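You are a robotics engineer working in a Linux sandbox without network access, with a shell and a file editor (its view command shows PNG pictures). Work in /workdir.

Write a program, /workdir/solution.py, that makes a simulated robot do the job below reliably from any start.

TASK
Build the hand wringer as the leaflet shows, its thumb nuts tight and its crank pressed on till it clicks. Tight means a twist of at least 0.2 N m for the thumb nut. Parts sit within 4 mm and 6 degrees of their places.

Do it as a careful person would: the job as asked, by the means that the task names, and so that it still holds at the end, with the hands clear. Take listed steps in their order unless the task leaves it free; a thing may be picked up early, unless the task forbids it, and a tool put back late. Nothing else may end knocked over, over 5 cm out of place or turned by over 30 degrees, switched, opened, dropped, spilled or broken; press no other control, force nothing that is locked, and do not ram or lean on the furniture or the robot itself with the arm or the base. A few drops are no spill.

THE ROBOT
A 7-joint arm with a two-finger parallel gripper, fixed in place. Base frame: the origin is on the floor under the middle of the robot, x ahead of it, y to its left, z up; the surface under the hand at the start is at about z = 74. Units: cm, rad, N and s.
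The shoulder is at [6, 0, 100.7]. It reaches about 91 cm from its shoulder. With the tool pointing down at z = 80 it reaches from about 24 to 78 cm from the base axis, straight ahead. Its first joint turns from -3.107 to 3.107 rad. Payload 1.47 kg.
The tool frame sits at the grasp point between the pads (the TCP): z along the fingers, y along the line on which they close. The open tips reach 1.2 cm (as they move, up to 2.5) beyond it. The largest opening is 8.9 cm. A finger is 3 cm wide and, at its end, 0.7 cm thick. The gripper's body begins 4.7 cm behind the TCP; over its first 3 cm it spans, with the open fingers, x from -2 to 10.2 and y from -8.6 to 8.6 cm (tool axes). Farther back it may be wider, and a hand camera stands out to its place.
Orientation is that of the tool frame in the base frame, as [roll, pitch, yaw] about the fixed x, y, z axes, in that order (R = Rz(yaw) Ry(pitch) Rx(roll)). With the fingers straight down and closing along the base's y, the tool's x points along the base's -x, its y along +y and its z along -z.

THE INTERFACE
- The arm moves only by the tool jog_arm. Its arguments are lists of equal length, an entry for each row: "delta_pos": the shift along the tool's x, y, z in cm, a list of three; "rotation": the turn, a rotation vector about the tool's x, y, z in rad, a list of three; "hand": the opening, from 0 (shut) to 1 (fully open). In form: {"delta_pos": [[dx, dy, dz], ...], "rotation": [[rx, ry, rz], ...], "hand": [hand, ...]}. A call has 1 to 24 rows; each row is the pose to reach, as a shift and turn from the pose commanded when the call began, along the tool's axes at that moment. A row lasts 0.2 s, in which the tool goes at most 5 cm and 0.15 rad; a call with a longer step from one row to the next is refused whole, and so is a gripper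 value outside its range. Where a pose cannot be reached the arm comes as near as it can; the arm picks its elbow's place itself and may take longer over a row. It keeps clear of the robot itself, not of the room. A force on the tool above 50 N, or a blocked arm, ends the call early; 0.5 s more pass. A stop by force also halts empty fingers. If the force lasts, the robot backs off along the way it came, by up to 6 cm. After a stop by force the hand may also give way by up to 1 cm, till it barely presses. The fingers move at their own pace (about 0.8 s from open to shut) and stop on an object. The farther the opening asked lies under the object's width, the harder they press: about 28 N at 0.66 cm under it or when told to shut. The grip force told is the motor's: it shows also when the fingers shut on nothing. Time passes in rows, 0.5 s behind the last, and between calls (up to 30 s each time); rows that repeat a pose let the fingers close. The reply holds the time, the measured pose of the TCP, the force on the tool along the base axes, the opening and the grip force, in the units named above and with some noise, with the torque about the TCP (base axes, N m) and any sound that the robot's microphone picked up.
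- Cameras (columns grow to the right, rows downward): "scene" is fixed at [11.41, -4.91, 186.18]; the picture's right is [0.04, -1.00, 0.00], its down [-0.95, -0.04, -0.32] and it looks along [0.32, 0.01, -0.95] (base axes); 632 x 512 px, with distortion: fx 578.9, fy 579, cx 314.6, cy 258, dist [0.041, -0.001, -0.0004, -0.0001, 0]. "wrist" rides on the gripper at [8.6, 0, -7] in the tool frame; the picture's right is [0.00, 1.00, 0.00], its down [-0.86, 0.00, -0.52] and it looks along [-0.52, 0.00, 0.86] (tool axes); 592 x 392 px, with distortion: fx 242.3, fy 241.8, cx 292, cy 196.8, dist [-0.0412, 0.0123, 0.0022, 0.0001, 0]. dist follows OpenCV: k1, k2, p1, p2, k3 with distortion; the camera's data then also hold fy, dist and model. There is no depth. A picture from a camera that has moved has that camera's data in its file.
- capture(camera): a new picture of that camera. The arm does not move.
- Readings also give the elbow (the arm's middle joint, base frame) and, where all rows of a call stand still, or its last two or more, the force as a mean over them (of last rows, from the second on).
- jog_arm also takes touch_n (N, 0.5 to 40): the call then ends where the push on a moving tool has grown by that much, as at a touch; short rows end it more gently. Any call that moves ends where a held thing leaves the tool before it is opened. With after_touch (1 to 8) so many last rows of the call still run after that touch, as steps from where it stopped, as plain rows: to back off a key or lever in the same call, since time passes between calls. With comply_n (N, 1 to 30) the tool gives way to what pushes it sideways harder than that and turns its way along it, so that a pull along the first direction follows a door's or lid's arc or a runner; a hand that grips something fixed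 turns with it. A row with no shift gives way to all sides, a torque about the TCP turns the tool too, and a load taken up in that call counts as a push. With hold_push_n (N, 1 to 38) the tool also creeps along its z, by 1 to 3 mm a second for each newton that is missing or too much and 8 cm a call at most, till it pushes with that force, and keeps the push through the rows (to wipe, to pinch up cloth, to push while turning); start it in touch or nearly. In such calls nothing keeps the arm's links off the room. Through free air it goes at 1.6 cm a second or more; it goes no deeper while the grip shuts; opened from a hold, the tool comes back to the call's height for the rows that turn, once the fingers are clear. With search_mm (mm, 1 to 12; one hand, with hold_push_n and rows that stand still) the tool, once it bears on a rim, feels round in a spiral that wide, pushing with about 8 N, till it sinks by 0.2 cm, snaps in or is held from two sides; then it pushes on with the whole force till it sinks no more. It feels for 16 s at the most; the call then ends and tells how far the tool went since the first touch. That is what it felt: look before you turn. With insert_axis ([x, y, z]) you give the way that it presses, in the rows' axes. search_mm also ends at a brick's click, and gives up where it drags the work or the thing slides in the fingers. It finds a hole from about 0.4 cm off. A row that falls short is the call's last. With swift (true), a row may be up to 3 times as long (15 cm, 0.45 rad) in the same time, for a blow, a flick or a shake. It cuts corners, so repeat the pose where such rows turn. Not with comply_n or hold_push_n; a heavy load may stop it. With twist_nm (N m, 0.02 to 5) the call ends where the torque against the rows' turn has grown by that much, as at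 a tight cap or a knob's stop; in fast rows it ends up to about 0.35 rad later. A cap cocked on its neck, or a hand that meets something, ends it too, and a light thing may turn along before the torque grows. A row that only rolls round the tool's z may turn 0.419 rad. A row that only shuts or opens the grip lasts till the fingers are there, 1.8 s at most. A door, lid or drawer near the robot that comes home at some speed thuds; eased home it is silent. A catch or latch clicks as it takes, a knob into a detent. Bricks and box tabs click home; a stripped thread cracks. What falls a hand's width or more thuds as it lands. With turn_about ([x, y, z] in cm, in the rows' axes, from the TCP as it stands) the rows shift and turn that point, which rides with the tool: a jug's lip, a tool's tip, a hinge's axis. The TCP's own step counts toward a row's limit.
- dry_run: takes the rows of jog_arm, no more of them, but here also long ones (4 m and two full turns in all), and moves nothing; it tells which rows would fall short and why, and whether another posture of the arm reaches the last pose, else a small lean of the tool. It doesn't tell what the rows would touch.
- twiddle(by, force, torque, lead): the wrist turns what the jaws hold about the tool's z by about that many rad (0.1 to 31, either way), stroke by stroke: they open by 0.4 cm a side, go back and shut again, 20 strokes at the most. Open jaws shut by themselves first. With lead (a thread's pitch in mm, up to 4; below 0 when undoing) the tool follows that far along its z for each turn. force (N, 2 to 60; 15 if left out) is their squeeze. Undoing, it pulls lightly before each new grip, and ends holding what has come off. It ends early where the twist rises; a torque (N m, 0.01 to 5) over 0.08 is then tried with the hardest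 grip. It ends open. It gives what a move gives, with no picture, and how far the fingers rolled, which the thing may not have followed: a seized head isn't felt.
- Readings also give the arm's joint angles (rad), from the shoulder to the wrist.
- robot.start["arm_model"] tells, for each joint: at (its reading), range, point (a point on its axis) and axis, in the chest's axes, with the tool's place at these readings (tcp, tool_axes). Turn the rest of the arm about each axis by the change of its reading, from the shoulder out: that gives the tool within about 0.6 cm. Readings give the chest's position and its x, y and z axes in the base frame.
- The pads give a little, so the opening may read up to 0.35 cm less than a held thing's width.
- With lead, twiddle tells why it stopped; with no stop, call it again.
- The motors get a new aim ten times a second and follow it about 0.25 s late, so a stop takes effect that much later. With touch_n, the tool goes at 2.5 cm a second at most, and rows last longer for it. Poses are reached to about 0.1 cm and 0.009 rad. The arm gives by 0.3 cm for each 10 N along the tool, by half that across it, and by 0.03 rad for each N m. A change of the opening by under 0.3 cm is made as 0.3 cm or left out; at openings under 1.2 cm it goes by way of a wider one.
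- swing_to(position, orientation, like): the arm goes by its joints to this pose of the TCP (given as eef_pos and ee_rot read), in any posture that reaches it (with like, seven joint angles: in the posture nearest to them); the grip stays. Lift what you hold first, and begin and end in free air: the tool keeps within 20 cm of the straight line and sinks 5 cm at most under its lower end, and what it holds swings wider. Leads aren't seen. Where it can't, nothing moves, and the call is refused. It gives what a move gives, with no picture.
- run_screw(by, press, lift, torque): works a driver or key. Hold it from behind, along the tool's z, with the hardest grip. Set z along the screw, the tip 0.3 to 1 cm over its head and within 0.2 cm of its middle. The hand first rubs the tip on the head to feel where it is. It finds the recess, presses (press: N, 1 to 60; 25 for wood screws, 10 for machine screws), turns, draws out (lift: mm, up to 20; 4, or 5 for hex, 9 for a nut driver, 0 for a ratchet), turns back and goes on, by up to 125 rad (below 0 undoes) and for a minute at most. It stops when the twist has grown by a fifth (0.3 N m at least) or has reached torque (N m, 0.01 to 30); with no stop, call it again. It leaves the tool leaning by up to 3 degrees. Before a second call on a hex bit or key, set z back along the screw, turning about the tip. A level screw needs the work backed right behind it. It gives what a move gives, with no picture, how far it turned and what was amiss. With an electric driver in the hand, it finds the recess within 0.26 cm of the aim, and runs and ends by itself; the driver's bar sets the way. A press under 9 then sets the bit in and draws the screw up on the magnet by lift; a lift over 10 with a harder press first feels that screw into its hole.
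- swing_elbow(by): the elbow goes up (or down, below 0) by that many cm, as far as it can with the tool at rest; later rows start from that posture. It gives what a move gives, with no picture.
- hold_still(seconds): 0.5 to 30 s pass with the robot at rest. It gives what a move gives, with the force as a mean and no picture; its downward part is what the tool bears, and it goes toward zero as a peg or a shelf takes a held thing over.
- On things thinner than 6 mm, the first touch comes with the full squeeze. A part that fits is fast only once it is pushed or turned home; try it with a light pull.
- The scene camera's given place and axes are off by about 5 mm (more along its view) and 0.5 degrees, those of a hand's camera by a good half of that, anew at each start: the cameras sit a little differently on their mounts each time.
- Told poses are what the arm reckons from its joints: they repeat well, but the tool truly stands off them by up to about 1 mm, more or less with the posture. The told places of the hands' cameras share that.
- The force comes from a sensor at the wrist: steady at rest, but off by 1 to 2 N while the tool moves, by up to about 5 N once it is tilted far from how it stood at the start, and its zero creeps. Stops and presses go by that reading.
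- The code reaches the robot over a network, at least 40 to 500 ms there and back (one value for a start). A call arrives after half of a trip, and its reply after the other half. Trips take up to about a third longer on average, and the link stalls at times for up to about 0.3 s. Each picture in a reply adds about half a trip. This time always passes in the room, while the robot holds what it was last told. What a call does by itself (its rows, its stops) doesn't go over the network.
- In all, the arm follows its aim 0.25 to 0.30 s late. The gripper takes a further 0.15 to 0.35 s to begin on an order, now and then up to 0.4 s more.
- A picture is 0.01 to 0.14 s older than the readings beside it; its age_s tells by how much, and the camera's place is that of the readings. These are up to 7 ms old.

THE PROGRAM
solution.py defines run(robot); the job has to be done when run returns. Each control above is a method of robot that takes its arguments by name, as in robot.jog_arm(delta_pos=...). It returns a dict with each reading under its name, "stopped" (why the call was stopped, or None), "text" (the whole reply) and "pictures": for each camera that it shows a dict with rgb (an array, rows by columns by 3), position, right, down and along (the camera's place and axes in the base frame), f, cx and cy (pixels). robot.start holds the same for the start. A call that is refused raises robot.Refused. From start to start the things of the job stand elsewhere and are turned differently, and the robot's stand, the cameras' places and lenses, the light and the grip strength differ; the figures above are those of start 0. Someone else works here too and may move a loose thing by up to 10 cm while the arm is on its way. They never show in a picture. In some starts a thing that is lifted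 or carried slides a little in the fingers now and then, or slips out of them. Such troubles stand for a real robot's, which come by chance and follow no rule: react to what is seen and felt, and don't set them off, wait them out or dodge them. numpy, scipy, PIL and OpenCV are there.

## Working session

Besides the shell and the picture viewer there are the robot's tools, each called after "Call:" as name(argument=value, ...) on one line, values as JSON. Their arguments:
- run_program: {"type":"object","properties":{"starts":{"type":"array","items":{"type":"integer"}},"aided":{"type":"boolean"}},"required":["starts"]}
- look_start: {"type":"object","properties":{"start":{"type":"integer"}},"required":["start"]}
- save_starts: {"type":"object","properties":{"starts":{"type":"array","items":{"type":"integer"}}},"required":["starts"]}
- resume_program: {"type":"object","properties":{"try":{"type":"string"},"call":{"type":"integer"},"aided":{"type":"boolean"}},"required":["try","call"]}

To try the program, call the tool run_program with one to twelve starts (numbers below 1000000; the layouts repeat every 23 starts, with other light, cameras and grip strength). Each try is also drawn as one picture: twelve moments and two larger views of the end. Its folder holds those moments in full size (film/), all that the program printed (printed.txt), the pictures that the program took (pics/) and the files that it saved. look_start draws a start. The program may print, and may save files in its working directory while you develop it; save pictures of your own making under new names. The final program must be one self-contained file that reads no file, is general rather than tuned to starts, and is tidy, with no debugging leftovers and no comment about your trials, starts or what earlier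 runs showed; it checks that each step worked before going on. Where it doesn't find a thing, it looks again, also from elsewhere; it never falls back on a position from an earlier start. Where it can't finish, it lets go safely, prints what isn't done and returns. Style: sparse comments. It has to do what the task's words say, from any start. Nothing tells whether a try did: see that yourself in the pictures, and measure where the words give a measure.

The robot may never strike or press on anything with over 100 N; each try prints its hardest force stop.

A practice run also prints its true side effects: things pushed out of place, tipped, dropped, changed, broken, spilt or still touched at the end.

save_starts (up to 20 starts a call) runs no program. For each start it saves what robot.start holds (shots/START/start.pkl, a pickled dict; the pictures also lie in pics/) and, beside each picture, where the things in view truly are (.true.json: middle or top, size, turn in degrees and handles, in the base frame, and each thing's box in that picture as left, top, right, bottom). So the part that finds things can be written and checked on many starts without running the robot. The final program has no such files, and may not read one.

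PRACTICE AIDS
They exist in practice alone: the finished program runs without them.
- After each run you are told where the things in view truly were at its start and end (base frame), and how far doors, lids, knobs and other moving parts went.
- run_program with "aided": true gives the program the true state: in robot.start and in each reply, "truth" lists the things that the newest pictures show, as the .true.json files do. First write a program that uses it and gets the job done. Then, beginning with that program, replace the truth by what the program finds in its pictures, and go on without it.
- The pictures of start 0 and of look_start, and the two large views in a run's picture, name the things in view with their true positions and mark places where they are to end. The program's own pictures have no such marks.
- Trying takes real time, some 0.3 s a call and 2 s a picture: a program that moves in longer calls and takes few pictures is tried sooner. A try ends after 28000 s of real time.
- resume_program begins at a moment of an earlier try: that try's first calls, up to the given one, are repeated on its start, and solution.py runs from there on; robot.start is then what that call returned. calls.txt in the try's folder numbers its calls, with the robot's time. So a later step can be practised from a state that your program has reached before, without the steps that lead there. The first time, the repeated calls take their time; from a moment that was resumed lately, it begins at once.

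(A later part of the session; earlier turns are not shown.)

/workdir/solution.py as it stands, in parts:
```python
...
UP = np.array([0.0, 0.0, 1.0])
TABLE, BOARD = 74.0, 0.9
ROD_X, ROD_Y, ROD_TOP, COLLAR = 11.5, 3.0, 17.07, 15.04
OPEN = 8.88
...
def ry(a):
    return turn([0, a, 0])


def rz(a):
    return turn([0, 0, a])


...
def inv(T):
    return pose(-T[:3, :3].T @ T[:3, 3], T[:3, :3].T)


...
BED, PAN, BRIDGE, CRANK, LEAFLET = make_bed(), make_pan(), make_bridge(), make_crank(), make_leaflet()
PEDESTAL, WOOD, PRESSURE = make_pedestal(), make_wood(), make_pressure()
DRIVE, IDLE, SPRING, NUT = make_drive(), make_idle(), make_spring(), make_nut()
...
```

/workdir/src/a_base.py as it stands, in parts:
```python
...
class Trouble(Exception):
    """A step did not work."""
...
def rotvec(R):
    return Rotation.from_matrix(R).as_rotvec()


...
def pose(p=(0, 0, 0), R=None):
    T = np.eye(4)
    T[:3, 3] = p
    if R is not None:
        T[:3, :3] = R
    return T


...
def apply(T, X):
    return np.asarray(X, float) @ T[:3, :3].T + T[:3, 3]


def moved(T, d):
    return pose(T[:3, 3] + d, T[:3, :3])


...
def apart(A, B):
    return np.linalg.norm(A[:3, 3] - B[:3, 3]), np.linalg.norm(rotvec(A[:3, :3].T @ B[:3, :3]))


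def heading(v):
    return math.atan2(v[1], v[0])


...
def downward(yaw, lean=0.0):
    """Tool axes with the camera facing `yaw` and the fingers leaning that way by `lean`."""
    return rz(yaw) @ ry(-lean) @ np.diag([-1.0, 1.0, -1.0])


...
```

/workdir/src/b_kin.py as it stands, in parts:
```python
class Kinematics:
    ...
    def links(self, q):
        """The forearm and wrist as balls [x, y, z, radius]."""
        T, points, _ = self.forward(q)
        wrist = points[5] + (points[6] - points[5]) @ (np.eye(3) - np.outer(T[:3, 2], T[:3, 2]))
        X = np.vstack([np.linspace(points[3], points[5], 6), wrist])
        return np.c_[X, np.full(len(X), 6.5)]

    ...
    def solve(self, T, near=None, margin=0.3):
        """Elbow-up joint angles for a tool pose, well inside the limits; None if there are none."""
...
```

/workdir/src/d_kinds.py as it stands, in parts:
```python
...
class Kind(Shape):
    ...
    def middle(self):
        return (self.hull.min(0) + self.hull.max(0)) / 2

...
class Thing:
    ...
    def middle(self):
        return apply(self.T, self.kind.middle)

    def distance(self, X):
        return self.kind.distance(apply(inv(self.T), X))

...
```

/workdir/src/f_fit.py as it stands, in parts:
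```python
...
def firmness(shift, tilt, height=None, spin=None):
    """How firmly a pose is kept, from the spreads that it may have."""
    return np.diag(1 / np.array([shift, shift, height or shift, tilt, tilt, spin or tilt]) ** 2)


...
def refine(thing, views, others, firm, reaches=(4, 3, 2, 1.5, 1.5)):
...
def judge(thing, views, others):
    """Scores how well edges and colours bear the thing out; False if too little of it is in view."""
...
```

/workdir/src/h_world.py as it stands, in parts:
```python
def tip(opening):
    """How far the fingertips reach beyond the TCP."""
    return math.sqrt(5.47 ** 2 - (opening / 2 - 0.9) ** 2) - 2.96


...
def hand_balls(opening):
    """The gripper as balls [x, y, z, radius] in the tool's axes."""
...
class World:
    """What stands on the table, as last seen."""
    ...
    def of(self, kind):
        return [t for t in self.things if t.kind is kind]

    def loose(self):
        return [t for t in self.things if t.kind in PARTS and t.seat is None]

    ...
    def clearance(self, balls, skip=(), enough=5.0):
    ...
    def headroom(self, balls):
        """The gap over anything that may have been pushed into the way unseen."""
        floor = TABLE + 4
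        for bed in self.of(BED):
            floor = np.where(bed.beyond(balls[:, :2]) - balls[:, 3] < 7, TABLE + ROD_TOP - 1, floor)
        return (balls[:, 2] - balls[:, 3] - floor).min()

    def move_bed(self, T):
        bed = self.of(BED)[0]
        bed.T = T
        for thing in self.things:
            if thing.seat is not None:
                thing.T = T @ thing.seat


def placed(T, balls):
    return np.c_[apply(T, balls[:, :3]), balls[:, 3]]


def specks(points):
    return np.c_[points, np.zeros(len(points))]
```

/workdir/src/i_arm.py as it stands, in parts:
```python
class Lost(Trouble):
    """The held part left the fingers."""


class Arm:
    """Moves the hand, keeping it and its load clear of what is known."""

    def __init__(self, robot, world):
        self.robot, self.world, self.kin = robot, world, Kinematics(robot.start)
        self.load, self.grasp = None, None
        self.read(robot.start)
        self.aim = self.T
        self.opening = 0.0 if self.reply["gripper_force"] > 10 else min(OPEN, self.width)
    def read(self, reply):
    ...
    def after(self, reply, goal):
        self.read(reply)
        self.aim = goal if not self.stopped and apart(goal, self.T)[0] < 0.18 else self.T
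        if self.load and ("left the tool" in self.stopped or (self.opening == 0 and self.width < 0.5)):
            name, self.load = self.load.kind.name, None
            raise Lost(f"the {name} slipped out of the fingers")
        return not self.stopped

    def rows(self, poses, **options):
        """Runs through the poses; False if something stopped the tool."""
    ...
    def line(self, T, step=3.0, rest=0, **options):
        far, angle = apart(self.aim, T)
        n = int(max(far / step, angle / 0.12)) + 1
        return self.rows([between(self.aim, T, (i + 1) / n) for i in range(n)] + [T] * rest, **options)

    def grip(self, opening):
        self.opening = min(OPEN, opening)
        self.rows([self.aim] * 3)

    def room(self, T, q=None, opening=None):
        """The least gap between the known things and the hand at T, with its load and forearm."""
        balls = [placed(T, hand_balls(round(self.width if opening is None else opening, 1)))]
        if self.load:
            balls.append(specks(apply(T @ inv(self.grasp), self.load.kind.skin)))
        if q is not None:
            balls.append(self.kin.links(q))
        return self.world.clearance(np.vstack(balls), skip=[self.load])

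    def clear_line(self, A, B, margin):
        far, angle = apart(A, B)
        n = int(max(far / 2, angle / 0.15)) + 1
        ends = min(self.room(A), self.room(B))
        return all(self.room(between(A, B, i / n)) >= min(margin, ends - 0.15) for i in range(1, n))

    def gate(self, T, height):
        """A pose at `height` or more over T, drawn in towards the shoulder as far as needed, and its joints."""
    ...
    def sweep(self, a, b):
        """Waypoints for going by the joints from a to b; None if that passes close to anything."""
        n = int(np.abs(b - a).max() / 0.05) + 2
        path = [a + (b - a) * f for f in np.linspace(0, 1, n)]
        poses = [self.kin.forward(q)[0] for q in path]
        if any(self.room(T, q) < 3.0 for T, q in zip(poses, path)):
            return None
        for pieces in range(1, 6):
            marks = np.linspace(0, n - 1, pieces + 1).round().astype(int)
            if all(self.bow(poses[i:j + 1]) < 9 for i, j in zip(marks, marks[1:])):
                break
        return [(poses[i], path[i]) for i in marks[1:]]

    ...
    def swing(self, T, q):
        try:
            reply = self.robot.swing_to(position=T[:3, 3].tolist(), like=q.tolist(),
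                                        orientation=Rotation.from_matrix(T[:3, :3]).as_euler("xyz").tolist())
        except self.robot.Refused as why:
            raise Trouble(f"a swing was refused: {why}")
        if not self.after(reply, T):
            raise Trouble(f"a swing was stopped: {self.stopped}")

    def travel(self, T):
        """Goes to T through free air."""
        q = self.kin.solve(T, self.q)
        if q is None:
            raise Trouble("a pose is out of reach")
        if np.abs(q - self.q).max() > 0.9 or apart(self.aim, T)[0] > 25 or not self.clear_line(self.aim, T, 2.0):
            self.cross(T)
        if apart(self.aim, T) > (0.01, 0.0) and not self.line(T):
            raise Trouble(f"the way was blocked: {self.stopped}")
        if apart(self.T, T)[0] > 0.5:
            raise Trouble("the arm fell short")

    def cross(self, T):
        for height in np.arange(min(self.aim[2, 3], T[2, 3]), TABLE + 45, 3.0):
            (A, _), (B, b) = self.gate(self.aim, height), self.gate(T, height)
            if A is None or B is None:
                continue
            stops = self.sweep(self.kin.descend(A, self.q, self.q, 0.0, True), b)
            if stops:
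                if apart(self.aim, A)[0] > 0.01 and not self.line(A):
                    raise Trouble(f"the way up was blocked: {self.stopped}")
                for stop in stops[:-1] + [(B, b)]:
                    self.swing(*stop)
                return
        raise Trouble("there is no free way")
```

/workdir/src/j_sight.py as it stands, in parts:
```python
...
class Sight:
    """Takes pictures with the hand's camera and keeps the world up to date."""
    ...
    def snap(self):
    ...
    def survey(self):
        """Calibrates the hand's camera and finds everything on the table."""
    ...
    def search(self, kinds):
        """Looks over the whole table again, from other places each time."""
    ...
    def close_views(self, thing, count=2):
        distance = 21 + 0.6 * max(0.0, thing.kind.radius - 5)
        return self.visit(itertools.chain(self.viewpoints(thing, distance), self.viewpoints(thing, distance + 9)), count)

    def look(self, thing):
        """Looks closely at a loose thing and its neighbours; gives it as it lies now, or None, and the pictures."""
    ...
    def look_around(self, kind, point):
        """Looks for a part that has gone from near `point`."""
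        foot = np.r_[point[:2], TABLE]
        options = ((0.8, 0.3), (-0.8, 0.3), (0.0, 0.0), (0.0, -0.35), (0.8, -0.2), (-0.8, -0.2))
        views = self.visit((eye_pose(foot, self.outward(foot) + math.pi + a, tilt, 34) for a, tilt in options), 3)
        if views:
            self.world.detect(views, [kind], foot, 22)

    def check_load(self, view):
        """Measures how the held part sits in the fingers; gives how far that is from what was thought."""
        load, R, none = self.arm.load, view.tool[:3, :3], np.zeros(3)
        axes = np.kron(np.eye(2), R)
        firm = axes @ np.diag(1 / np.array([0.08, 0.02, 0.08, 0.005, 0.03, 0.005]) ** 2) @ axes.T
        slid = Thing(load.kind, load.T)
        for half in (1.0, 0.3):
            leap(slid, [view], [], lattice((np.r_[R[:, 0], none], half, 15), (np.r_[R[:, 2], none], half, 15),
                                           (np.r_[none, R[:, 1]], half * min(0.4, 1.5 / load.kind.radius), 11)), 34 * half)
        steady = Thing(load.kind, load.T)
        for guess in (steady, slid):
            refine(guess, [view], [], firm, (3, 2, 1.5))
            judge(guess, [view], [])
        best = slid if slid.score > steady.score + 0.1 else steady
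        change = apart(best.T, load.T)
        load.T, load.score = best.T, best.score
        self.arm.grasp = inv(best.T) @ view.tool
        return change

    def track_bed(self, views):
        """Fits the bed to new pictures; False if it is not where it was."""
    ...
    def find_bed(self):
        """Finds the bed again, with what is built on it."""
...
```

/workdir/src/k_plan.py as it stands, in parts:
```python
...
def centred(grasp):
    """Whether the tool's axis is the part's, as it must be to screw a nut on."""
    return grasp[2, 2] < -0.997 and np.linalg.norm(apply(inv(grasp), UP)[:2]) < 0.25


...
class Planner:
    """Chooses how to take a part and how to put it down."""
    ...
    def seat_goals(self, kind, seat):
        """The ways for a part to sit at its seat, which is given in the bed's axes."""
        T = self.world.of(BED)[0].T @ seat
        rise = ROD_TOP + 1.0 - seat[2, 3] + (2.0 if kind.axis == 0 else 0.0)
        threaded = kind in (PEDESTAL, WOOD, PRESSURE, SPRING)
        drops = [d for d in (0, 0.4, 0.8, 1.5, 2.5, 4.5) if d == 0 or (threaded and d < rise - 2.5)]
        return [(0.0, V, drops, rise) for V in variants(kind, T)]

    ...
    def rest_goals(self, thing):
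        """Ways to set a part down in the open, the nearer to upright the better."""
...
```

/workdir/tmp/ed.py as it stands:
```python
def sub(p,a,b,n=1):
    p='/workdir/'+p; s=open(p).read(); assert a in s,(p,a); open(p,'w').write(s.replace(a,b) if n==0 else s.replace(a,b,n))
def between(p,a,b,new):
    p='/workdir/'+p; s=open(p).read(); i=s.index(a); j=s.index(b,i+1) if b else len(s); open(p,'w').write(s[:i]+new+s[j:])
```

View /workdir/start0/pics/000_scene.png

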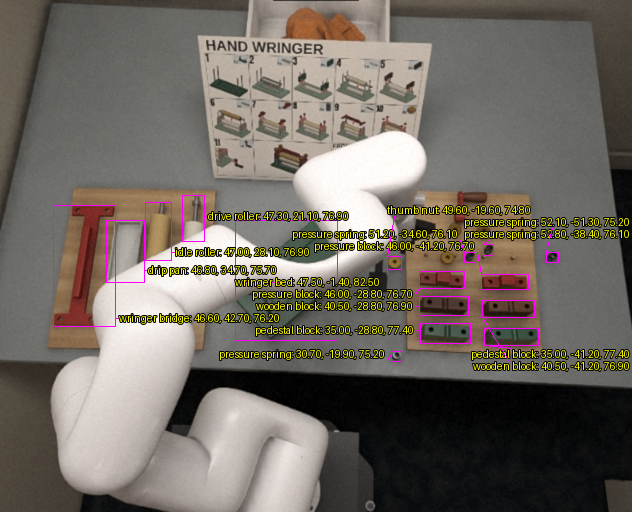

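```bash
cd /workdir; cat exp/common.py; for i in 3 4 5 6; do echo "#### e$i"; cat exp/e$i.py; done
```

```text
import time, pickle
np.set_printoptions(precision=2, suppress=True, linewidth=150)
def T_of(r): return pose(r['eef_pos'], Rotation.from_euler('xyz', r['ee_rot']).as_matrix())
def tip(w): return math.sqrt(5.47**2-(w/2-.9)**2)-2.96
KNOWN=('time','eef_pos','ee_rot','ft_force','moment','grip_width','gripper_force','joint angles','elbow','chest position','chest axes','stopped','text','pictures','truth',"joints allow a turn about the tool's z of")
class A:
    def __init__(s, robot):
        s.r = robot; s.last = robot.start; s.K = Kinematics(robot.start); s.cmd = T_of(s.last); s.hand = 1.0 if s.last['gripper_force']<5 else 0.
        if s.hand: s.hand=min(1,s.last['grip_width']/8.88)
    def err(s, tag, T=None):
        M = T_of(s.last); T = s.cmd if T is None else T
        print(tag, s.last['time'], M[:3,3], 'err', M[:3,3]-T[:3,3], (s.last['stopped'] or '')[:150].replace('the force on the tool changed by as much as was asked','TOUCH').split(';')[0], 'F', s.last['ft_force'], s.last['moment'], 'w', s.last['grip_width'], s.last['gripper_force'], {k:v for k,v in s.last.items() if k not in KNOWN and 'stopped' not in k} or '')
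    def go(s, T, w=None, hold=0, v=3, say=None, **kw):
        if w is not None: s.hand = min(1, w/8.88)
        D = inv(s.cmd) @ T; d = D[:3,3]; r = rotvec(D[:3,:3])
        n = int(max(np.linalg.norm(d) / v, np.linalg.norm(r) / 0.12)) + 1
        f = [(i+1)/n for i in range(n)] + [1]*hold
        s.last = s.r.jog_arm(delta_pos=[list(d*x) for x in f], rotation=[list(r*x) for x in f], hand=[s.hand]*len(f), **kw)
        s.cmd = T
        if s.last['stopped'] or 'hold_push_n' in kw or 'comply_n' in kw: s.cmd = T_of(s.last)
        if say or s.last['stopped']: s.err(say or 'go', T)
    def swing(s, T):
        q = s.K.solve(T, np.array(s.last['joint angles']))
        s.last = s.r.swing_to(position=list(T[:3,3]), orientation=list(Rotation.from_matrix(T[:3,:3]).as_euler('xyz')), like=list(q))
        s.cmd = T
        if s.last['stopped']: s.err('swing')
    def over(s, T, z=101):
        if s.cmd[2,3] < z: s.go(moved(s.cmd, [0,0,z-s.cmd[2,3]]))
        s.swing(moved(T,[0,0,z-T[2,3]]))
    def cap(s): s.r.capture(camera='wrist')
    def pick(s, G, w, say='pick'):
        s.over(G); s.go(moved(G,[0,0,6]), w=min(8.88,w+(.6 if w>5 else 1.0))); s.go(G, v=1, touch_n=6); s.go(s.cmd, w=0, hold=3, say=say); s.cap()
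        s.go(moved(G,[0,0,3]), v=1.5, hold=3, say=' lifted')
    def put(s, G, w, start, say='put', z=101):
        s.over(G, z); s.go(moved(G,[0,0,start]), hold=3, say=' above'); s.cap(); s.go(moved(G,[0,0,-.3]), v=.7, touch_n=8, say=say)
        s.go(s.cmd, w=w+1.0, hold=3, say=' open'); s.cap()
def P(x,y,z,yaw): return pose((x,y,z),rz(math.radians(yaw)))
B=P(47.538,-1.311,74.1,134.6)
def G(T, p, yaw, lean=0): return T @ pose(p, downward(math.radians(yaw), lean))
#### e3
def run(robot):
    a = A(robot)
    a.go(moved(a.cmd,[0,0,6]))
    g=lambda T,yaw: G(T,(0,0,1.2+tip(1.4)),yaw)
    T=g(P(52.137,-51.31,74,0),90); a.swing(moved(T,[-4,4,18])); a.go(moved(T,[0,0,6]),w=2.4); a.go(T,v=1,touch_n=6); a.go(T,w=0,hold=3,say='spring'); a.go(moved(T,[-4,4,18]))
    a.put(g(B@P(-11.5,-3,12.85,0),90),1.4,4.8,z=97)
    g=lambda T: G(T,(0,0,1.0+tip(1.2)),180)
    a.pick(g(P(46.644,42.727,74.9,1.42)),1.2,'bridge'); a.put(g(B@P(0,0,15.25,0)),1.2,2.5)
    g=lambda T,yaw: G(T,(0,0,.5+tip(2.6)),yaw)
    a.pick(g(P(49.64,-19.58,74,0),90),2.6,'nut')
    T=g(B@P(11.5,3,17.0,0),90)
    a.over(T); a.go(moved(T,[0,0,.7]),hold=3,say='above'); a.cap(); a.go(moved(T,[0,0,-1.2]),v=.2,touch_n=3,say='nut on'); a.cap()
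    for i in range(5):
        a.last=robot.twiddle(by=31,torque=.3,lead=1.25); a.cmd=T_of(a.last); a.err('tw'); a.cap(); print(a.last['stopped'])
        if a.last['stopped']: break
    a.hand=a.last['grip_width']/8.88
    a.go(moved(a.cmd,[0,0,8]))
#### e4
def run(robot):
    a = A(robot)
    C = pose((59.805,-31.965,76.0), np.array([[0.005,-1,0],[0,0,1],[-1,-.005,0]]).T)
    R = downward(math.pi/2+.005, math.radians(12))
    tipc = apply(C,[1.8,-.67,-2.17])
    Gp = pose(tipc - R[:,2]*tip(6.5), R)
    H = inv(C) @ Gp
    a.swing(pose((52,-28,100),R)); a.go(moved(Gp,[0,0,10])); a.go(moved(Gp,[0,0,5]),w=7.3); a.go(Gp,v=1,touch_n=5,say='down'); a.go(a.cmd,w=0,hold=3,say='grip'); a.cap(); a.go(moved(Gp,[0,0,3]),hold=3,say='lift'); a.cap()
    at = lambda x: B @ pose((x,0,7.0), np.array([[1,0,0],[0,0,1],[0,-1,0]]).T) @ H
    a.go(pose((52,-28,100),R)); a.over(at(17.5),100); a.go(at(17.5),hold=3,say='front'); a.cap()
    for x in np.arange(16.6,14.3,-.2):
        a.go(at(x),hold=3,say='x=%.1f'%x)
        if 'heard' in a.last: break
    a.cap()
    a.go(at(15.1),hold=2,say='relax')
    a.go(a.cmd,w=8,hold=3,say='open'); a.cap()
    a.go(moved(a.cmd,[0,0,6]),say='up'); a.last=robot.hold_still(seconds=3); a.cap()
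#### e5
def run(robot):
    a = A(robot)
    g=lambda T,yaw: G(T,(0,0,.5+tip(2.6)),yaw)
    a.pick(g(P(56.8,-31.8,74.9,0),0),2.6,'nut')
    a.put(g(P(40,-21,74,0),0),2.6,2)
    a.go(moved(a.cmd,[0,0,15]))
    C = pose((59.805,-31.965,76.0), np.array([[0.005,-1,0],[0,0,1],[-1,-.005,0]]).T)
    R = downward(math.pi/2+.005, math.radians(12))
    tipc = apply(C,[1.8,-.67,-2.17])
    Gp = pose(tipc - R[:,2]*tip(6.7), R)
    H = inv(C) @ Gp
    a.swing(pose((52,-28,100),R)); a.go(moved(Gp,[0,0,10])); a.go(moved(Gp,[0,0,5]),w=7.5); a.go(Gp,v=1,touch_n=5,say='down'); a.go(a.cmd,w=0,hold=3,say='grip'); a.cap(); a.go(moved(Gp,[0,0,3]),hold=3,say='lift'); a.cap()
    at = lambda x: B @ pose((x,0,7.0), np.array([[1,0,0],[0,0,1],[0,-1,0]]).T) @ H
    a.go(pose((52,-28,100),R)); a.over(at(17.5),100); a.go(at(17.5),hold=3,say='front'); a.cap()
    for x in np.arange(16.6,14.3,-.2):
        a.go(at(x),hold=3,say='x=%.1f'%x)
        if 'heard' in a.last: break
    a.cap()
    a.go(at(15.1),hold=2,say='relax')
    a.go(a.cmd,w=8,hold=3,say='open'); a.cap()
    a.go(moved(a.cmd,[0,0,6]),say='up'); a.last=robot.hold_still(seconds=3); a.cap()
#### e6


import pickle
def eye_pose(target, yaw, tilt, distance):
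    R = downward(yaw, tilt - CAMERA_TILT)
    ray = flat(yaw) * math.sin(tilt - 0.1) - UP * math.cos(tilt - 0.1)
    return pose(np.asarray(target) - distance * ray - R @ CAMERA, R)

def run(robot):
    w = World(); a = Arm(robot, w); rec = []; seen = []
    def note(tr):
        for t in tr:
            if not any(s['name'] == t['name'] and np.linalg.norm(np.subtract(s['centre'], t['centre'])) < 1 for s in seen): seen.append(t)
    def shot(tag):
        r = robot.capture(camera='wrist'); p = dict(r['pictures']['wrist']); p.pop('rgb'); note(r['truth'])
        rec.append(dict(tag=tag, pic=p, T=a.T, w=a.width))
    note(robot.start['truth'])
    c = robot.start['pictures']['scene']; e, d = np.array(c['position']), np.array(c['along'])
    mid = heading(e + d * (TABLE - e[2]) / d[2] - a.kin.shoulder)
    b = [t for t in seen if 'bed' in t['name']][0]
    w.things.append(Thing(BED, pose((*b['centre'][:2], 74), rz(math.radians(b['yaw'])))))
    angles = mid + np.radians([-50, -25, 0, 25, 50])
    if heading(a.T[:3, 3] - a.kin.shoulder) > mid: angles = angles[::-1]
    for az in angles:
        a.travel(eye_pose(a.kin.shoulder * [1, 1, 0] + flat(az) * 55 + UP * TABLE, az + math.pi, 0.0, 38)); shot('survey')
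    B = w.things[0].T; az = heading(B[:3, 3] - a.kin.shoulder)
    for yaw in (-1.9, 0, 1.9):
        try: a.travel(eye_pose(B[:3, 3] + 6 * UP, az + math.pi + yaw, 0.35, 30)); shot('bed')
        except Trouble as t: print('bed', t)
    small = [t for t in seen if any(n in t['name'] for n in ('block', 'spring', 'nut', 'crank'))]
    small.sort(key=lambda t: -t['tilt']); done = []
    todo = [np.array(t['centre']) for t in small] + [np.array(t['centre']) for t in seen if 'pan' in t['name']]
    pan = [t for t in seen if 'pan' in t['name']][0]; ty = round(wrap(math.radians(pan['yaw']), math.pi) / (math.pi / 4)) * math.pi / 4
    todo.insert(0, np.array(pan['centre']) + rz(ty) @ [13, -68, 0])
    for p in todo:
        if any(np.linalg.norm(p - x) < 9 for x in done): continue
        done.append(p); az = heading(p - a.kin.shoulder); n = 0
        for dy, tilt in ((.7, .45), (-.7, .45), (0, .3), (.9, .25), (-.9, .25), (0, 0), (0, -.3)):
            T = eye_pose(p, az + math.pi + dy, tilt, 21); q = a.kin.solve(T)
            if q is None or a.room(T, q) < 2: continue
            try: a.travel(T); shot('close %d' % len(done)); n += 1
            except Trouble as t: print('close', t)
            if n == 2: break
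        if n < 2: print('only', n, p)
    st = {k: v for k, v in robot.start.items() if k != 'pictures'}
    st['wrist'] = {k: v for k, v in robot.start['pictures']['wrist'].items() if k != 'rgb'}
    pickle.dump(dict(rec=rec, seen=seen, start=st), open('data.pkl', 'wb'))
    print(len(rec), len(seen), a.reply['time'])
```

```bash
cd /workdir; for r in 012 013 014; do echo "### $r"; ls runs/${r}_start0; tail -25 runs/${r}_start0/printed.txt | cut -c1-230; done; tail -5 runs/014_start0/calls.txt | cut -c1-250
```

```text
### 012
calls.txt
film
film.png
printed.txt
solution.py
Traceback (most recent call last):
  File "solution.py", line 185, in run
    a.over(Gp); a.go(moved(Gp,[0,0,5]),w=7.3); a.go(Gp,v=1,touch_n=5,say='down'); a.go(a.cmd,w=0,hold=3,say='grip'); a.cap(); a.go(moved(Gp,[0,0,3]),hold=3,say='lift'); a.cap()
    ~~~~~~^^^^
  File "solution.py", line 167, in over
    s.swing(moved(T,[0,0,z-T[2,3]]))
    ~~~~~~~^^^^^^^^^^^^^^^^^^^^^^^^^
  File "solution.py", line 162, in swing
    s.last = s.r.swing_to(position=list(T[:3,3]), orientation=list(Rotation.from_matrix(T[:3,:3]).as_euler('xyz')), like=list(q))
                                                                                                                         ~~~~^^^
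TypeError: 'NoneType' object is not iterable
### 013
calls.txt
film
film.png
pics
printed.txt
solution.py
down 572.2 [ 61.96 -34.25  77.78] err [-0.03 -0.08  0.51] stopped in row 6: TOUCH F [-0.1, -0.4, -0.1] [0.06, -0.01, -0.01] w 7.32 0.1 
grip 574.3 [ 62.03 -34.16  77.89] err [0.07 0.09 0.11]  F [0.2, -0.3, -0.1] [0.04, 0.01, 0.0] w 6.72 27.9 {'mean force': [-0.01, -0.15, 0.03]}
lift 576.0 [ 62.01 -34.13  80.29] err [0.02 0.04 0.02]  F [0.0, -0.2, -0.7] [0.03, 0.0, 0.01] w 6.72 27.8 {'mean force': [-0.11, -0.1, -0.36]}
go 577.9 [ 56.85 -30.93  90.65] err [ 4.85 -2.93 -9.35] stopped in row 5: the held thing left the tool F [0.3, -0.5, 0.1] [0.06, 0.04, 0.01] w 1.6 0.4 
front 585.9 [32.12 11.2  82.31] err [-0.03 -0.   -0.06]  F [0.0, -0.3, 0.1] [0.03, -0.01, 0.01] w 0.0 22.0 {'mean force': [0.23, -0.11, -0.17]}
x=16.6 587.6 [32.84 10.52 82.32] err [ 0.06 -0.04 -0.05]  F [0.0, -0.2, 0.1] [0.02, -0.01, 0.0] w 0.0 22.8 {'mean force': [0.0, -0.29, 0.11]}
x=16.4 589.1 [32.95 10.4  82.32] err [ 0.03 -0.02 -0.05]  F [-0.2, -0.2, 0.3] [0.02, -0.03, 0.0] w 0.0 22.3 {'mean force': [-0.19, -0.22, 0.1]}
x=16.2 590.5 [33.09 10.24 82.31] err [ 0.02 -0.03 -0.06]  F [0.0, 0.0, 0.1] [-0.02, 0.0, -0.01] w 0.0 22.8 {'mean force': [0.04, -0.23, 0.1]}
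x=16.0 592.0 [33.21 10.12 82.35] err [ 0.   -0.01 -0.02]  F [0.2, -0.4, 0.2] [0.05, 0.03, 0.0] w 0.0 23.1 {'mean force': [0.09, -0.34, 0.16]}
x=15.8 593.5 [33.35 10.   82.33] err [ 0.    0.01 -0.04]  F [0.0, -0.3, 0.2] [0.03, 0.0, 0.01] w 0.0 22.5 {'mean force': [0.01, -0.32, 0.32]}
x=15.6 595.0 [33.47  9.82 82.33] err [-0.02 -0.03 -0.04]  F [-0.3, -0.2, 0.2] [0.02, -0.05, 0.0] w 0.0 22.5 {'mean force': [-0.22, -0.23, 0.27]}
x=15.4 596.4 [33.69  9.71 82.3 ] err [ 0.06  0.   -0.07]  F [-0.2, -0.2, 0.1] [0.01, -0.03, 0.01] w 0.0 23.2 {'mean force': [-0.09, -0.21, 0.08]}
x=15.2 597.9 [33.77  9.51 82.31] err [ 0.   -0.05 -0.06]  F [-0.3, -0.2, 0.2] [0.01, -0.04, 0.0] w 0.0 22.6 {'mean force': [-0.11, -0.24, 0.17]}
x=15.0 599.4 [33.91  9.38 82.31] err [ 0.   -0.04 -0.06]  F [-0.2, -0.4, 0.2] [0.04, -0.03, 0.01] w 0.0 22.7 {'mean force': [-0.17, -0.3, 0.19]}
x=14.8 600.8 [34.14  9.26 82.33] err [ 0.09 -0.02 -0.04]  F [-0.2, -0.2, 0.1] [0.01, -0.04, 0.01] w 0.0 22.9 {'mean force': [-0.15, -0.38, 0.17]}
x=14.6 602.3 [34.24  9.06 82.31] err [ 0.05 -0.08 -0.06]  F [-0.1, -0.2, 0.1] [0.01, -0.02, 0.01] w 0.0 22.3 {'mean force': [-0.18, -0.25, 0.14]}
x=14.4 603.8 [34.34  8.95 82.32] err [ 0.01 -0.04 -0.05]  F [-0.2, -0.2, 0.2] [0.02, -0.04, 0.0] w 0.0 23.1 {'mean force': [-0.27, -0.26, 0.15]}
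relax 605.3 [33.84  9.42 82.32] err [ 0.   -0.07 -0.05]  F [-0.1, -0.4, -0.2] [0.05, -0.04, 0.01] w 0.0 23.0 {'mean force': [-0.32, -0.25, 0.03]}
open 607.8 [33.87  9.39 82.32] err [ 0.03 -0.1  -0.05]  F [-0.2, -0.3, 0.4] [0.04, -0.04, 0.01] w 8.04 0.0 {'mean force': [-1.37, -2.28, 0.54]}
up 609.4 [33.85  9.45 88.39] err [ 0.01 -0.04  0.02]  F [-0.1, -0.2, 0.0] [0.02, -0.03, 0.0] w 8.04 0.1 
### 014
calls.txt
film
film.png
pics
printed.txt
solution.py
nut 573.7 [ 56.82 -31.84  77.88] err [ 0.02 -0.04 -0.02]  F [-0.1, -0.1, 0.2] [0.01, -0.02, 0.0] w 2.6 27.7 {'mean force': [-0.11, -0.3, 0.2]}
 lifted 575.8 [ 56.83 -31.82  80.9 ] err [ 0.03 -0.02  0.  ]  F [-0.1, -0.1, -0.5] [0.01, -0.03, 0.0] w 2.6 27.7 {'mean force': [-0.07, -0.21, -0.5]}
 above 582.7 [ 40.01 -21.04  78.93] err [ 0.01 -0.04 -0.07]  F [0.1, -0.4, -0.5] [0.05, 0.02, 0.0] w 2.6 28.1 {'mean force': [0.21, -0.39, -0.74]}
put 584.7 [ 39.94 -21.01  77.43] err [-0.06 -0.01  0.73] stopped in row 4: TOUCH F [-0.4, -0.4, 0.4] [0.03, -0.04, 0.0] w 2.6 28.0 
 open 586.6 [ 39.94 -21.01  77.43] err [0. 0. 0.]  F [-0.1, -0.3, 0.0] [0.02, -0.03, 0.0] w 3.64 0.0 {'mean force': [-0.14, -0.32, 0.04]}
down 597.7 [ 62.   -34.15  77.27] err [0.01 0.01 0.05]  F [-0.3, -0.2, 0.2] [0.03, -0.04, -0.01] w 7.52 0.1 
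grip 600.4 [ 62.01 -34.17  77.36] err [ 0.02 -0.01  0.14]  F [-1.2, 0.4, 2.8] [0.04, -0.08, 0.01] w 6.8 27.6 {'mean force': [-0.24, -0.13, 0.56]}
lift 602.3 [ 61.96 -34.12  80.17] err [-0.03  0.04 -0.05]  F [-0.1, -0.1, -0.7] [0.02, -0.02, 0.0] w 6.8 27.4 {'mean force': [-0.11, -0.18, -0.64]}
front 611.2 [32.1  11.22 82.33] err [-0.06  0.03  0.01]  F [-0.1, -0.3, -0.6] [0.03, -0.04, 0.01] w 6.8 27.6 {'mean force': [0.06, -0.26, -0.82]}
x=16.6 612.9 [32.8  10.57 82.3 ] err [ 0.01  0.02 -0.02]  F [-0.5, -0.2, -0.7] [0.01, -0.08, 0.01] w 6.8 27.3 {'mean force': [-0.16, -0.4, -0.54]}
x=16.4 614.4 [32.94 10.43 82.28] err [ 0.01  0.02 -0.04]  F [-0.3, -0.1, -0.6] [0.0, -0.05, 0.0] w 6.8 27.5 {'mean force': [-0.17, -0.17, -0.55]}
x=16.2 615.9 [33.08 10.29 82.35] err [0.01 0.02 0.03]  F [-0.3, -0.3, -0.6] [0.03, -0.06, 0.01] w 6.8 27.8 {'mean force': [-0.25, -0.22, -0.59]}
x=16.0 617.3 [33.17 10.13 82.34] err [-0.04  0.    0.02]  F [-1.7, 0.4, -0.1] [0.06, -0.06, 0.04] w 6.8 27.6 {'mean force': [-1.52, 0.42, -0.14]}
x=15.8 618.8 [33.3  10.01 82.35] err [-0.05  0.03  0.03]  F [-3.1, -0.5, 1.2] [0.03, -0.09, 0.01] w 6.8 27.7 {'mean force': [-4.1, 0.74, 1.33]}
x=15.6 620.3 [33.52  9.81 82.36] err [ 0.03 -0.03  0.04]  F [-0.5, -0.8, -0.1] [0.03, -0.07, 0.0] w 6.8 27.4 {'mean force': [-1.03, -0.61, 0.05]}
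x=15.4 621.7 [33.6   9.69 82.33] err [-0.03 -0.01  0.01]  F [-0.9, -0.7, 0.0] [0.04, -0.05, 0.0] w 6.8 28.2 {'mean force': [-0.88, -0.49, -0.07]}
x=15.2 623.2 [33.73  9.56 82.34] err [-0.04  0.    0.02]  F [-2.8, -0.6, 1.1] [0.02, -0.04, -0.01] w 6.8 27.2 {'mean force': [-2.86, -0.51, 1.02]}
x=15.0 624.7 [33.95  9.35 82.35] err [ 0.04 -0.06  0.03]  F [-0.7, -1.0, -0.2] [0.02, -0.04, -0.02] w 6.8 27.5 {'mean force': [-0.85, -0.86, -0.1]}
x=14.8 626.1 [34.05  9.28 82.34] err [-0.01  0.01  0.02]  F [-2.0, 0.7, -0.1] [0.05, -0.02, -0.01] w 6.8 27.5 {'mean force': [-1.95, 0.66, -0.03]}
x=14.6 627.6 [34.12  9.12 82.38] err [-0.08 -0.01  0.06]  F [-3.6, 0.9, 0.8] [0.04, -0.01, -0.31] w 6.8 27.4 {'mean force': [-4.0, 1.25, 1.12], 'heard': 'snap'}
relax 629.1 [34.    9.25 82.39] err [ 0.16 -0.23  0.07]  F [2.5, -5.4, -0.3] [0.01, -0.05, -0.28] w 6.8 27.0 {'mean force': [2.43, -5.24, -0.33]}
open 631.6 [34.    9.26 82.41] err [ 0.16 -0.22  0.09]  F [-0.1, -0.2, 0.2] [0.02, -0.02, 0.0] w 8.04 0.0 {'mean force': [-0.41, -0.1, 0.21]}
up 633.1 [33.8   9.44 88.29] err [-0.04 -0.04 -0.03]  F [-0.2, -0.4, 0.0] [0.05, -0.04, 0.01] w 8.04 0.1 
257 631.6 s jog_arm
258 631.8 s capture
259 633.1 s jog_arm
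260 636.8 s hold_still
261 636.9 s capture
```

```bash
cd /workdir; cat > /tmp/e1.py <<'EOF'
exec(open('/workdir/tmp/ed.py').read())
sub('src/i_arm.py','''class Arm:''','''class NoWay(Trouble):
    """The arm cannot get to a pose."""


class Arm:''')
between('src/i_arm.py','    def room(self','    def clear_line','''    def bulk(self, T, q=None):
        """The hand at T, with its load and forearm, as balls."""
        balls = [placed(T, hand_balls(round(self.width, 1)))]
        if self.load:
            balls.append(specks(apply(T @ inv(self.grasp), self.load.kind.skin)))
        if q is not None:
            balls.append(self.kin.links(q))
        return np.vstack(balls)

    def room(self, T, q=None):
        return self.world.clearance(self.bulk(T, q), skip=[self.load])

    def can_stand(self, T):
        q = self.kin.solve(T, self.q)
        return q is not None and self.room(T, q) >= 2.0

''')
sub('src/i_arm.py','''        if any(self.room(T, q) < 3.0 for T, q in zip(poses, path)):''','''        if any(self.world.headroom(self.bulk(T, q)) < 0 or self.room(T, q) < 3.0 for T, q in zip(poses, path)):''')
sub('src/i_arm.py','''raise Trouble(f"a swing was refused: {why}")''','''raise NoWay(f"a swing was refused: {why}")''')
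sub('src/i_arm.py','''raise Trouble("a pose is out of reach")''','''raise NoWay("a pose is out of reach")''')
sub('src/i_arm.py','''raise Trouble("the arm fell short")''','''raise NoWay("the arm fell short")''')
sub('src/i_arm.py','''raise Trouble("there is no free way")''','''raise NoWay("there is no free way")''')
sub('src/i_arm.py','''apart(self.aim, T)[0] > 25 or''','''apart(self.aim, T)[0] > 18 or''')
sub('src/i_arm.py','''        if apart(self.aim, T) > (0.01, 0.0) and not self.line(T):''','''        if max(apart(self.aim, T)) > 0.005 and not self.line(T):''')
sub('src/i_arm.py','''            raise Lost(f"the {name} slipped out of the fingers")''','''            raise Lost(f"the {lost.kind.name} slipped out of the fingers", lost)''')
sub('src/i_arm.py','''            name, self.load = self.load.kind.name, None''','''            lost, self.load = self.load, None''')
sub('src/i_arm.py','''    """The held part left the fingers."""
''','''    """The held part left the fingers."""

    def __init__(self, thing):
        super().__init__(f"the {thing.kind.name} slipped out of the fingers")
        self.thing = thing
''')
sub('src/i_arm.py','''Lost(f"the {lost.kind.name} slipped out of the fingers", lost)''','''Lost(lost)''')
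sub('src/i_arm.py','''    def grip(self, opening):
        self.opening = min(OPEN, opening)
        self.rows([self.aim] * 3)
''','''    def grip(self, opening):
        if min(OPEN, opening) != self.opening:
            self.opening = min(OPEN, opening)
            self.rows([self.aim] * 3)

    def release(self, opening):
        self.load = None
        self.grip(opening)

    def twiddle(self, by, **options):
        self.load = None
        self.read(self.robot.twiddle(by=by, **options))
        self.aim, self.opening = self.T, self.width
''')

sub('src/j_sight.py','''    def check_load(self, view):''','''    def confirm(self, thing):
        """Fits a part to one more picture; False if it is not where it was seen."""
        views = [self.snap()]
        others = [t for t in self.world.things if t is not thing]
        guess = Thing(thing.kind, thing.T)
        refine(guess, views, others, firmness(0.08, 0.01, 0.02, 0.03), (4, 3, 2, 1.5))
        if not judge(guess, views, others):
            return True
        if guess.score > 0.2:
            thing.T = guess.T
        return guess.score > 0.2

    def seated(self, thing, views):
        """Whether the pictures show a part at its seat."""
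        others = [t for t in self.world.things if t is not thing]
        guess = Thing(thing.kind, thing.T)
        refine(guess, views, others, firmness(0.1, 0.03), (4, 3, 2, 1.5))
        far, angle = apart(guess.T, thing.T)
        return judge(guess, views, others) and guess.score > 0.2 and far < 0.3 and angle < 0.09

    def check_load(self, view):''')
EOF
python3 /tmp/e1.py
cat > src/l_job.py <<'EOF'


ENDS, AXLE, PITCH, TIGHT = (-ROD_X, ROD_X), 7.1, 1.25, 0.3
RODS = ((-ROD_X, -ROD_Y), (ROD_X, ROD_Y), (-ROD_X, ROD_Y), (ROD_X, -ROD_Y))
# The leaflet's steps: each part with its seat in the bed's axes.
STEPS = [(kind, pose(place)) for kind, places in (
    (PAN, [(0, 0, BED_TOP)]),
    (PEDESTAL, [(x, 0, BED_TOP) for x in ENDS]),
    (DRIVE, [(0, 0, AXLE)]),
    (WOOD, [(x, 0, AXLE) for x in ENDS]),
    (IDLE, [(0, 0, 11.2)]),
    (PRESSURE, [(x, 0, 11.15) for x in ENDS]),
    (SPRING, [(x, y, 13.0) for x, y in RODS]),
    (BRIDGE, [(0, 0, 15.4)]),
    (NUT, [(x, y, 16.2) for x, y in RODS]),
    (CRANK, [(COLLAR, 0, AXLE)])) for place in places]
NUDGES = 0.12 * np.array([(0, 0), (0, 0), (1, 0), (-1, 0), (0, 1), (0, -1)])


class Job:
    def __init__(self, robot):
        self.robot, self.world = robot, World()
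        self.arm = Arm(robot, self.world)
        self.sight = Sight(robot, self.arm, self.world)
        self.planner = Planner(self.arm, self.world)
        self.todo, self.snags = list(STEPS), []

    @property
    def bed(self):
        return self.world.of(BED)[0]

    def build(self):
        self.sight.survey()
        self.choose_end()
        while self.todo:
            self.step(*self.todo[0])
            self.todo.pop(0)

    def choose_end(self):
        """Turns the bed's axes so that the crank comes to the end where there is more room for it."""
        wringer = World()
        costs = []
        for T in (self.bed.T, self.bed.T @ pose(R=rz(math.pi))):
            wringer.things = [Thing(BED, T)] + [Thing(kind, T @ seat) for kind, seat in STEPS[:-1]]
            scenery = [t for t in self.world.things if t.kind in SCENERY]
            wringer.things += scenery
            planner = Planner(self.arm, wringer)
            hanging = apply(T @ STEPS[-1][1], CRANK.skin)
            cost = 5.0 * any(t.distance(hanging).min() < 0.3 for t in scenery)
            for crank in self.world.of(CRANK):
                plan = planner.plan(crank, planner.seat_goals(*STEPS[-1]))
                cost += plan[1].cost if plan else 20.0
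            costs.append((cost, T))
        self.world.move_bed(min(costs, key=lambda c: c[0])[1])

    def step(self, kind, seat):
        """Brings one part to its seat, starting over after a mishap."""
        self.snags = []
        for attempts_left in range(7, -1, -1):
            try:
                if self.fetch(kind, seat):
                    return
            except Trouble as trouble:
                self.recover(trouble)
                if not attempts_left:
                    raise
        raise Trouble(f"the {kind.name} cannot be turned the right way")

    def recover(self, trouble):
        try:
            if self.arm.load:
                self.lay_aside()
        except Lost as lost:
            trouble = lost
        if isinstance(trouble, Lost):
            self.world.things.remove(trouble.thing)
            self.world.dropped = True
            self.arm.line(moved(self.arm.aim, 4 * UP), rest=8)
            self.arm.grip(OPEN)
            self.sight.look_around(trouble.thing.kind, trouble.thing.middle)

    def find(self, kind):
        """A loose part of this kind, freshly seen from close by."""
        def merit(thing):
            return thing.score - 0.3 * sum(np.linalg.norm(T[:2, 3] - thing.middle[:2]) < 3 for T in self.snags)

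        for _ in range(12):
            guess = max((t for t in self.world.loose() if t.kind is kind), key=merit, default=None)
            self.arm.grip(OPEN)
            if guess is None:
                self.sight.search([kind])
                continue
            thing = self.sight.look(guess)
            if thing:
                return thing
            if len(self.world.of(kind)) < kind.count:
                self.sight.look_around(kind, guess.middle)
        raise Trouble(f"the {kind.name} was not found")

    def fetch(self, kind, seat):
        """Takes a part to its seat; False if it had to be set down for a better grip."""
        def untried(grasp):
            return all(np.greater(apart(thing.T @ grasp, T), (0.6, 0.2)).any() for T in self.snags)

        thing = self.find(kind)
        plan = self.planner.plan(thing, self.planner.seat_goals(kind, seat),
                                 lambda grasp: untried(grasp) and (kind is not NUT or centred(grasp)))
        if plan:
            self.pick(thing, plan[0])
            self.mount(seat, plan[1])
            return True
        plan = self.planner.plan(thing, self.planner.rest_goals(thing), untried, bound=20.0)
        if not plan:
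            self.snags.append(thing.T)
            raise Trouble(f"the {kind.name} cannot be gripped")
        self.pick(thing, plan[0])
        self.set_down(plan[1])
        return False

    def pick(self, thing, take):
        arm, name = self.arm, thing.kind.name
        T = thing.T @ take.grasp
        top = apply(thing.T, thing.kind.hull)[:, 2].max()
        rise = UP * max(5.0, top + 2.5 - apply(T, (0, 0, tip(take.width)))[2])
        arm.grip(take.opening)
        arm.travel(moved(T, rise))
        if not self.sight.confirm(thing):
            raise Trouble(f"the {name} has been moved")
        T = thing.T @ take.grasp
        if arm.line(moved(T, 0.6 * UP), step=1.0, touch_n=5):
            arm.line(T, step=0.2, rest=1, touch_n=5)
        if arm.T[2, 3] < T[2, 3] + 0.25:
            arm.grip(0)
        if arm.opening or abs(arm.width - take.width) > 0.35:
            self.snags.append(T)
            arm.grip(take.opening)
            arm.line(moved(T, rise))
            raise Trouble(f"the {name} was not gripped")
        off = inv(T) @ arm.T
        arm.load, arm.grasp = thing, take.grasp @ pose(off[:3, 3] * [1, 0, 1], ry(rotvec(off[:3, :3])[1]))
        arm.line(moved(arm.aim, rise), step=1.5)

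    def set_down(self, put):
        arm = self.arm
        arm.travel(moved(put.goal @ arm.grasp, 4 * UP))
        self.sight.check_load(self.sight.snap())
        T = put.goal @ arm.grasp
        arm.line(moved(T, 4 * UP))
        if arm.line(moved(T, UP), step=0.5, touch_n=4):
            arm.line(moved(T, UP * (put.drop - 0.1)), step=0.15, touch_n=4)
        arm.release(put.opening)
        arm.line(moved(arm.aim, 6 * UP))

    def lay_aside(self):
        """Puts the held part down in the open."""
        arm = self.arm
        put = self.planner.put(arm.load, arm.grasp, arm.width, self.planner.rest_goals(arm.load))
        if not put:
            raise Trouble(f"there is no place to put the {arm.load.kind.name} down")
        self.set_down(put)

    def line_up(self, seat, put, offset):
        """Measures the held part and the bed from `offset` off the seat; gives the way to put it there."""
        arm, load = self.arm, self.arm.load
        for _ in range(4):
            local = inv(self.bed.T) @ put.goal
            T = moved(put.goal @ arm.grasp, self.bed.T[:3, :3] @ offset)
            arm.travel(T)
            view = self.sight.snap()
            self.sight.check_load(view)
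            if not self.sight.track_bed([view]):
                self.sight.find_bed()
            goals = self.planner.seat_goals(load.kind, seat)
            same = [min(goals, key=lambda goal: apart(goal[1], self.bed.T @ local)[1])]
            put = self.planner.put(load, arm.grasp, arm.width, same) or self.planner.put(load, arm.grasp, arm.width, goals)
            if not put or (load.kind is NUT and not centred(arm.grasp, 0.45)):
                raise Trouble(f"the {load.kind.name} has slid in the fingers")
            far, angle = apart(moved(put.goal @ arm.grasp, self.bed.T[:3, :3] @ offset), arm.T)
            if far < 0.5 and angle < 0.05:
                return put
        raise Trouble(f"the {load.kind.name} cannot be lined up")

    def mount(self, seat, put):
        arm, thing = self.arm, self.arm.load
        kind = thing.kind
        offset = np.array([2.5, 0, 0]) if kind is CRANK else UP * rise_for(kind, seat)
        fit = {CRANK: self.press_on, NUT: self.screw_on}.get(kind, self.lower)
        for nudge_by in NUDGES:
            put = self.line_up(seat, put, offset)
            if fit(put, seat, nudge_by):
                break
            arm.line(moved(arm.aim, self.bed.T[:3, :3] @ offset + (put.goal @ arm.grasp)[:3, 3] * (offset != 0)
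                           - arm.aim[:3, 3] * (offset != 0)) if kind is not CRANK
                     else moved(put.goal @ arm.grasp, self.bed.T[:3, :3] @ offset), step=1.0)
        else:
            raise Trouble(f"the {kind.name} does not go on")
        arm.release(max(put.opening, arm.opening))
        thing.seat = seat if kind is CRANK else inv(self.bed.T) @ put.goal
        thing.T = self.bed.T @ thing.seat
        arm.line(moved(arm.aim, UP * max(6.0, offset[2])), step=2.0)
        if not self.sight.seated(thing, [self.sight.snap()]):
            arm.grip(OPEN)
            self.sight.seated(thing, self.sight.close_views(thing))

    def lower(self, put, seat, nudge_by):
        """Lowers the held part over the rods; True once it is down."""
        arm = self.arm
        T = moved(put.goal @ arm.grasp, self.bed.T[:3, :2] @ nudge_by)
        meet = ROD_TOP - seat[2, 3]
        arm.line(moved(T, UP * (meet + 0.4)), rest=2) if arm.load.kind in THREADED else None
        legs = [(meet - 0.7, 0.12, 5)] * (arm.load.kind in THREADED) + [(0.8, 1.0, 8), (-0.3, 0.12, 5)]
        for height, step, force in legs:
            if put.drop:
                height = max(height, put.drop)
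            if height < arm.aim[2, 3] - T[2, 3] and not arm.line(moved(T, UP * height), step=step, touch_n=force):
                break
        return arm.T[2, 3] - T[2, 3] < put.drop + 0.2

    def screw_on(self, put, seat, nudge_by):
        """Starts the held nut on its rod and turns it till it is tight; False if the thread does not take."""
        arm = self.arm
        axis = moved(pose(put.goal[:3, 3]), self.bed.T[:3, :2] @ nudge_by)
        T = moved(put.goal @ arm.grasp, self.bed.T[:3, :2] @ nudge_by)
        arm.line(moved(T, 1.25 * UP), rest=2)
        arm.line(moved(T, 0.2 * UP), step=0.06, touch_n=3)
        start, sweep = arm.aim, 1.5
        arm.rows([axis @ pose(UP * -0.1 * PITCH * a / (2 * math.pi), rz(-a)) @ inv(axis) @ start
                  for a in np.linspace(0, sweep, 16)[1:]])
        here = arm.aim
        if arm.line(moved(here, 0.4 * UP), step=0.05, touch_n=3):
            arm.line(moved(here, -0.2 * UP), step=0.06, touch_n=3)
        else:
            arm.line(here)
        arm.release(put.opening)
        arm.line(pose([*arm.load_axis(put.goal, T, here), here[2, 3]], start[:3, :3]) if False else
                 pose([*axis[:2, 3], here[2, 3]], downward(heading(-start[:3, 0]) + math.pi)))
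        for _ in range(6):
            arm.twiddle(31, torque=TIGHT, lead=PITCH)
            if "rose to the torque" in arm.stopped:
                return True
        raise Trouble("the thumb nut does not come tight")

    def press_on(self, put, seat, nudge_by):
        """Pushes the held crank onto the stub; True at the click."""
        arm, out = self.arm, self.bed.T[:3, 0]
        T = moved(put.goal @ arm.grasp, self.bed.T[:3, 1:3] @ nudge_by)
        arm.line(moved(T, 1.8 * out), rest=2)
        idle = arm.force @ out
        for left in np.arange(1.6, -1.3, -0.2):
            arm.line(moved(T, left * out), rest=3)
            if "snap" in arm.heard or "click" in arm.heard:
                arm.line(moved(arm.T, 0.03 * out))
                return True
            if arm.force @ out - idle > (8 if left > 0.7 else 30):
                break
        return False

    def leave(self):
        arm = self.arm
        if arm.load:
            self.lay_aside()
        G, _ = arm.gate(arm.aim, TABLE + ROD_TOP + 12)
        if G is not None:
            arm.line(G)


def run(robot):
    job = Job(robot)
    try:
        job.build()
    except Trouble as why:
        print(f"Not done ({why}): " + ", ".join(kind.name for kind, _ in job.todo))
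    job.leave()
EOF
```

```text
(no output)
```

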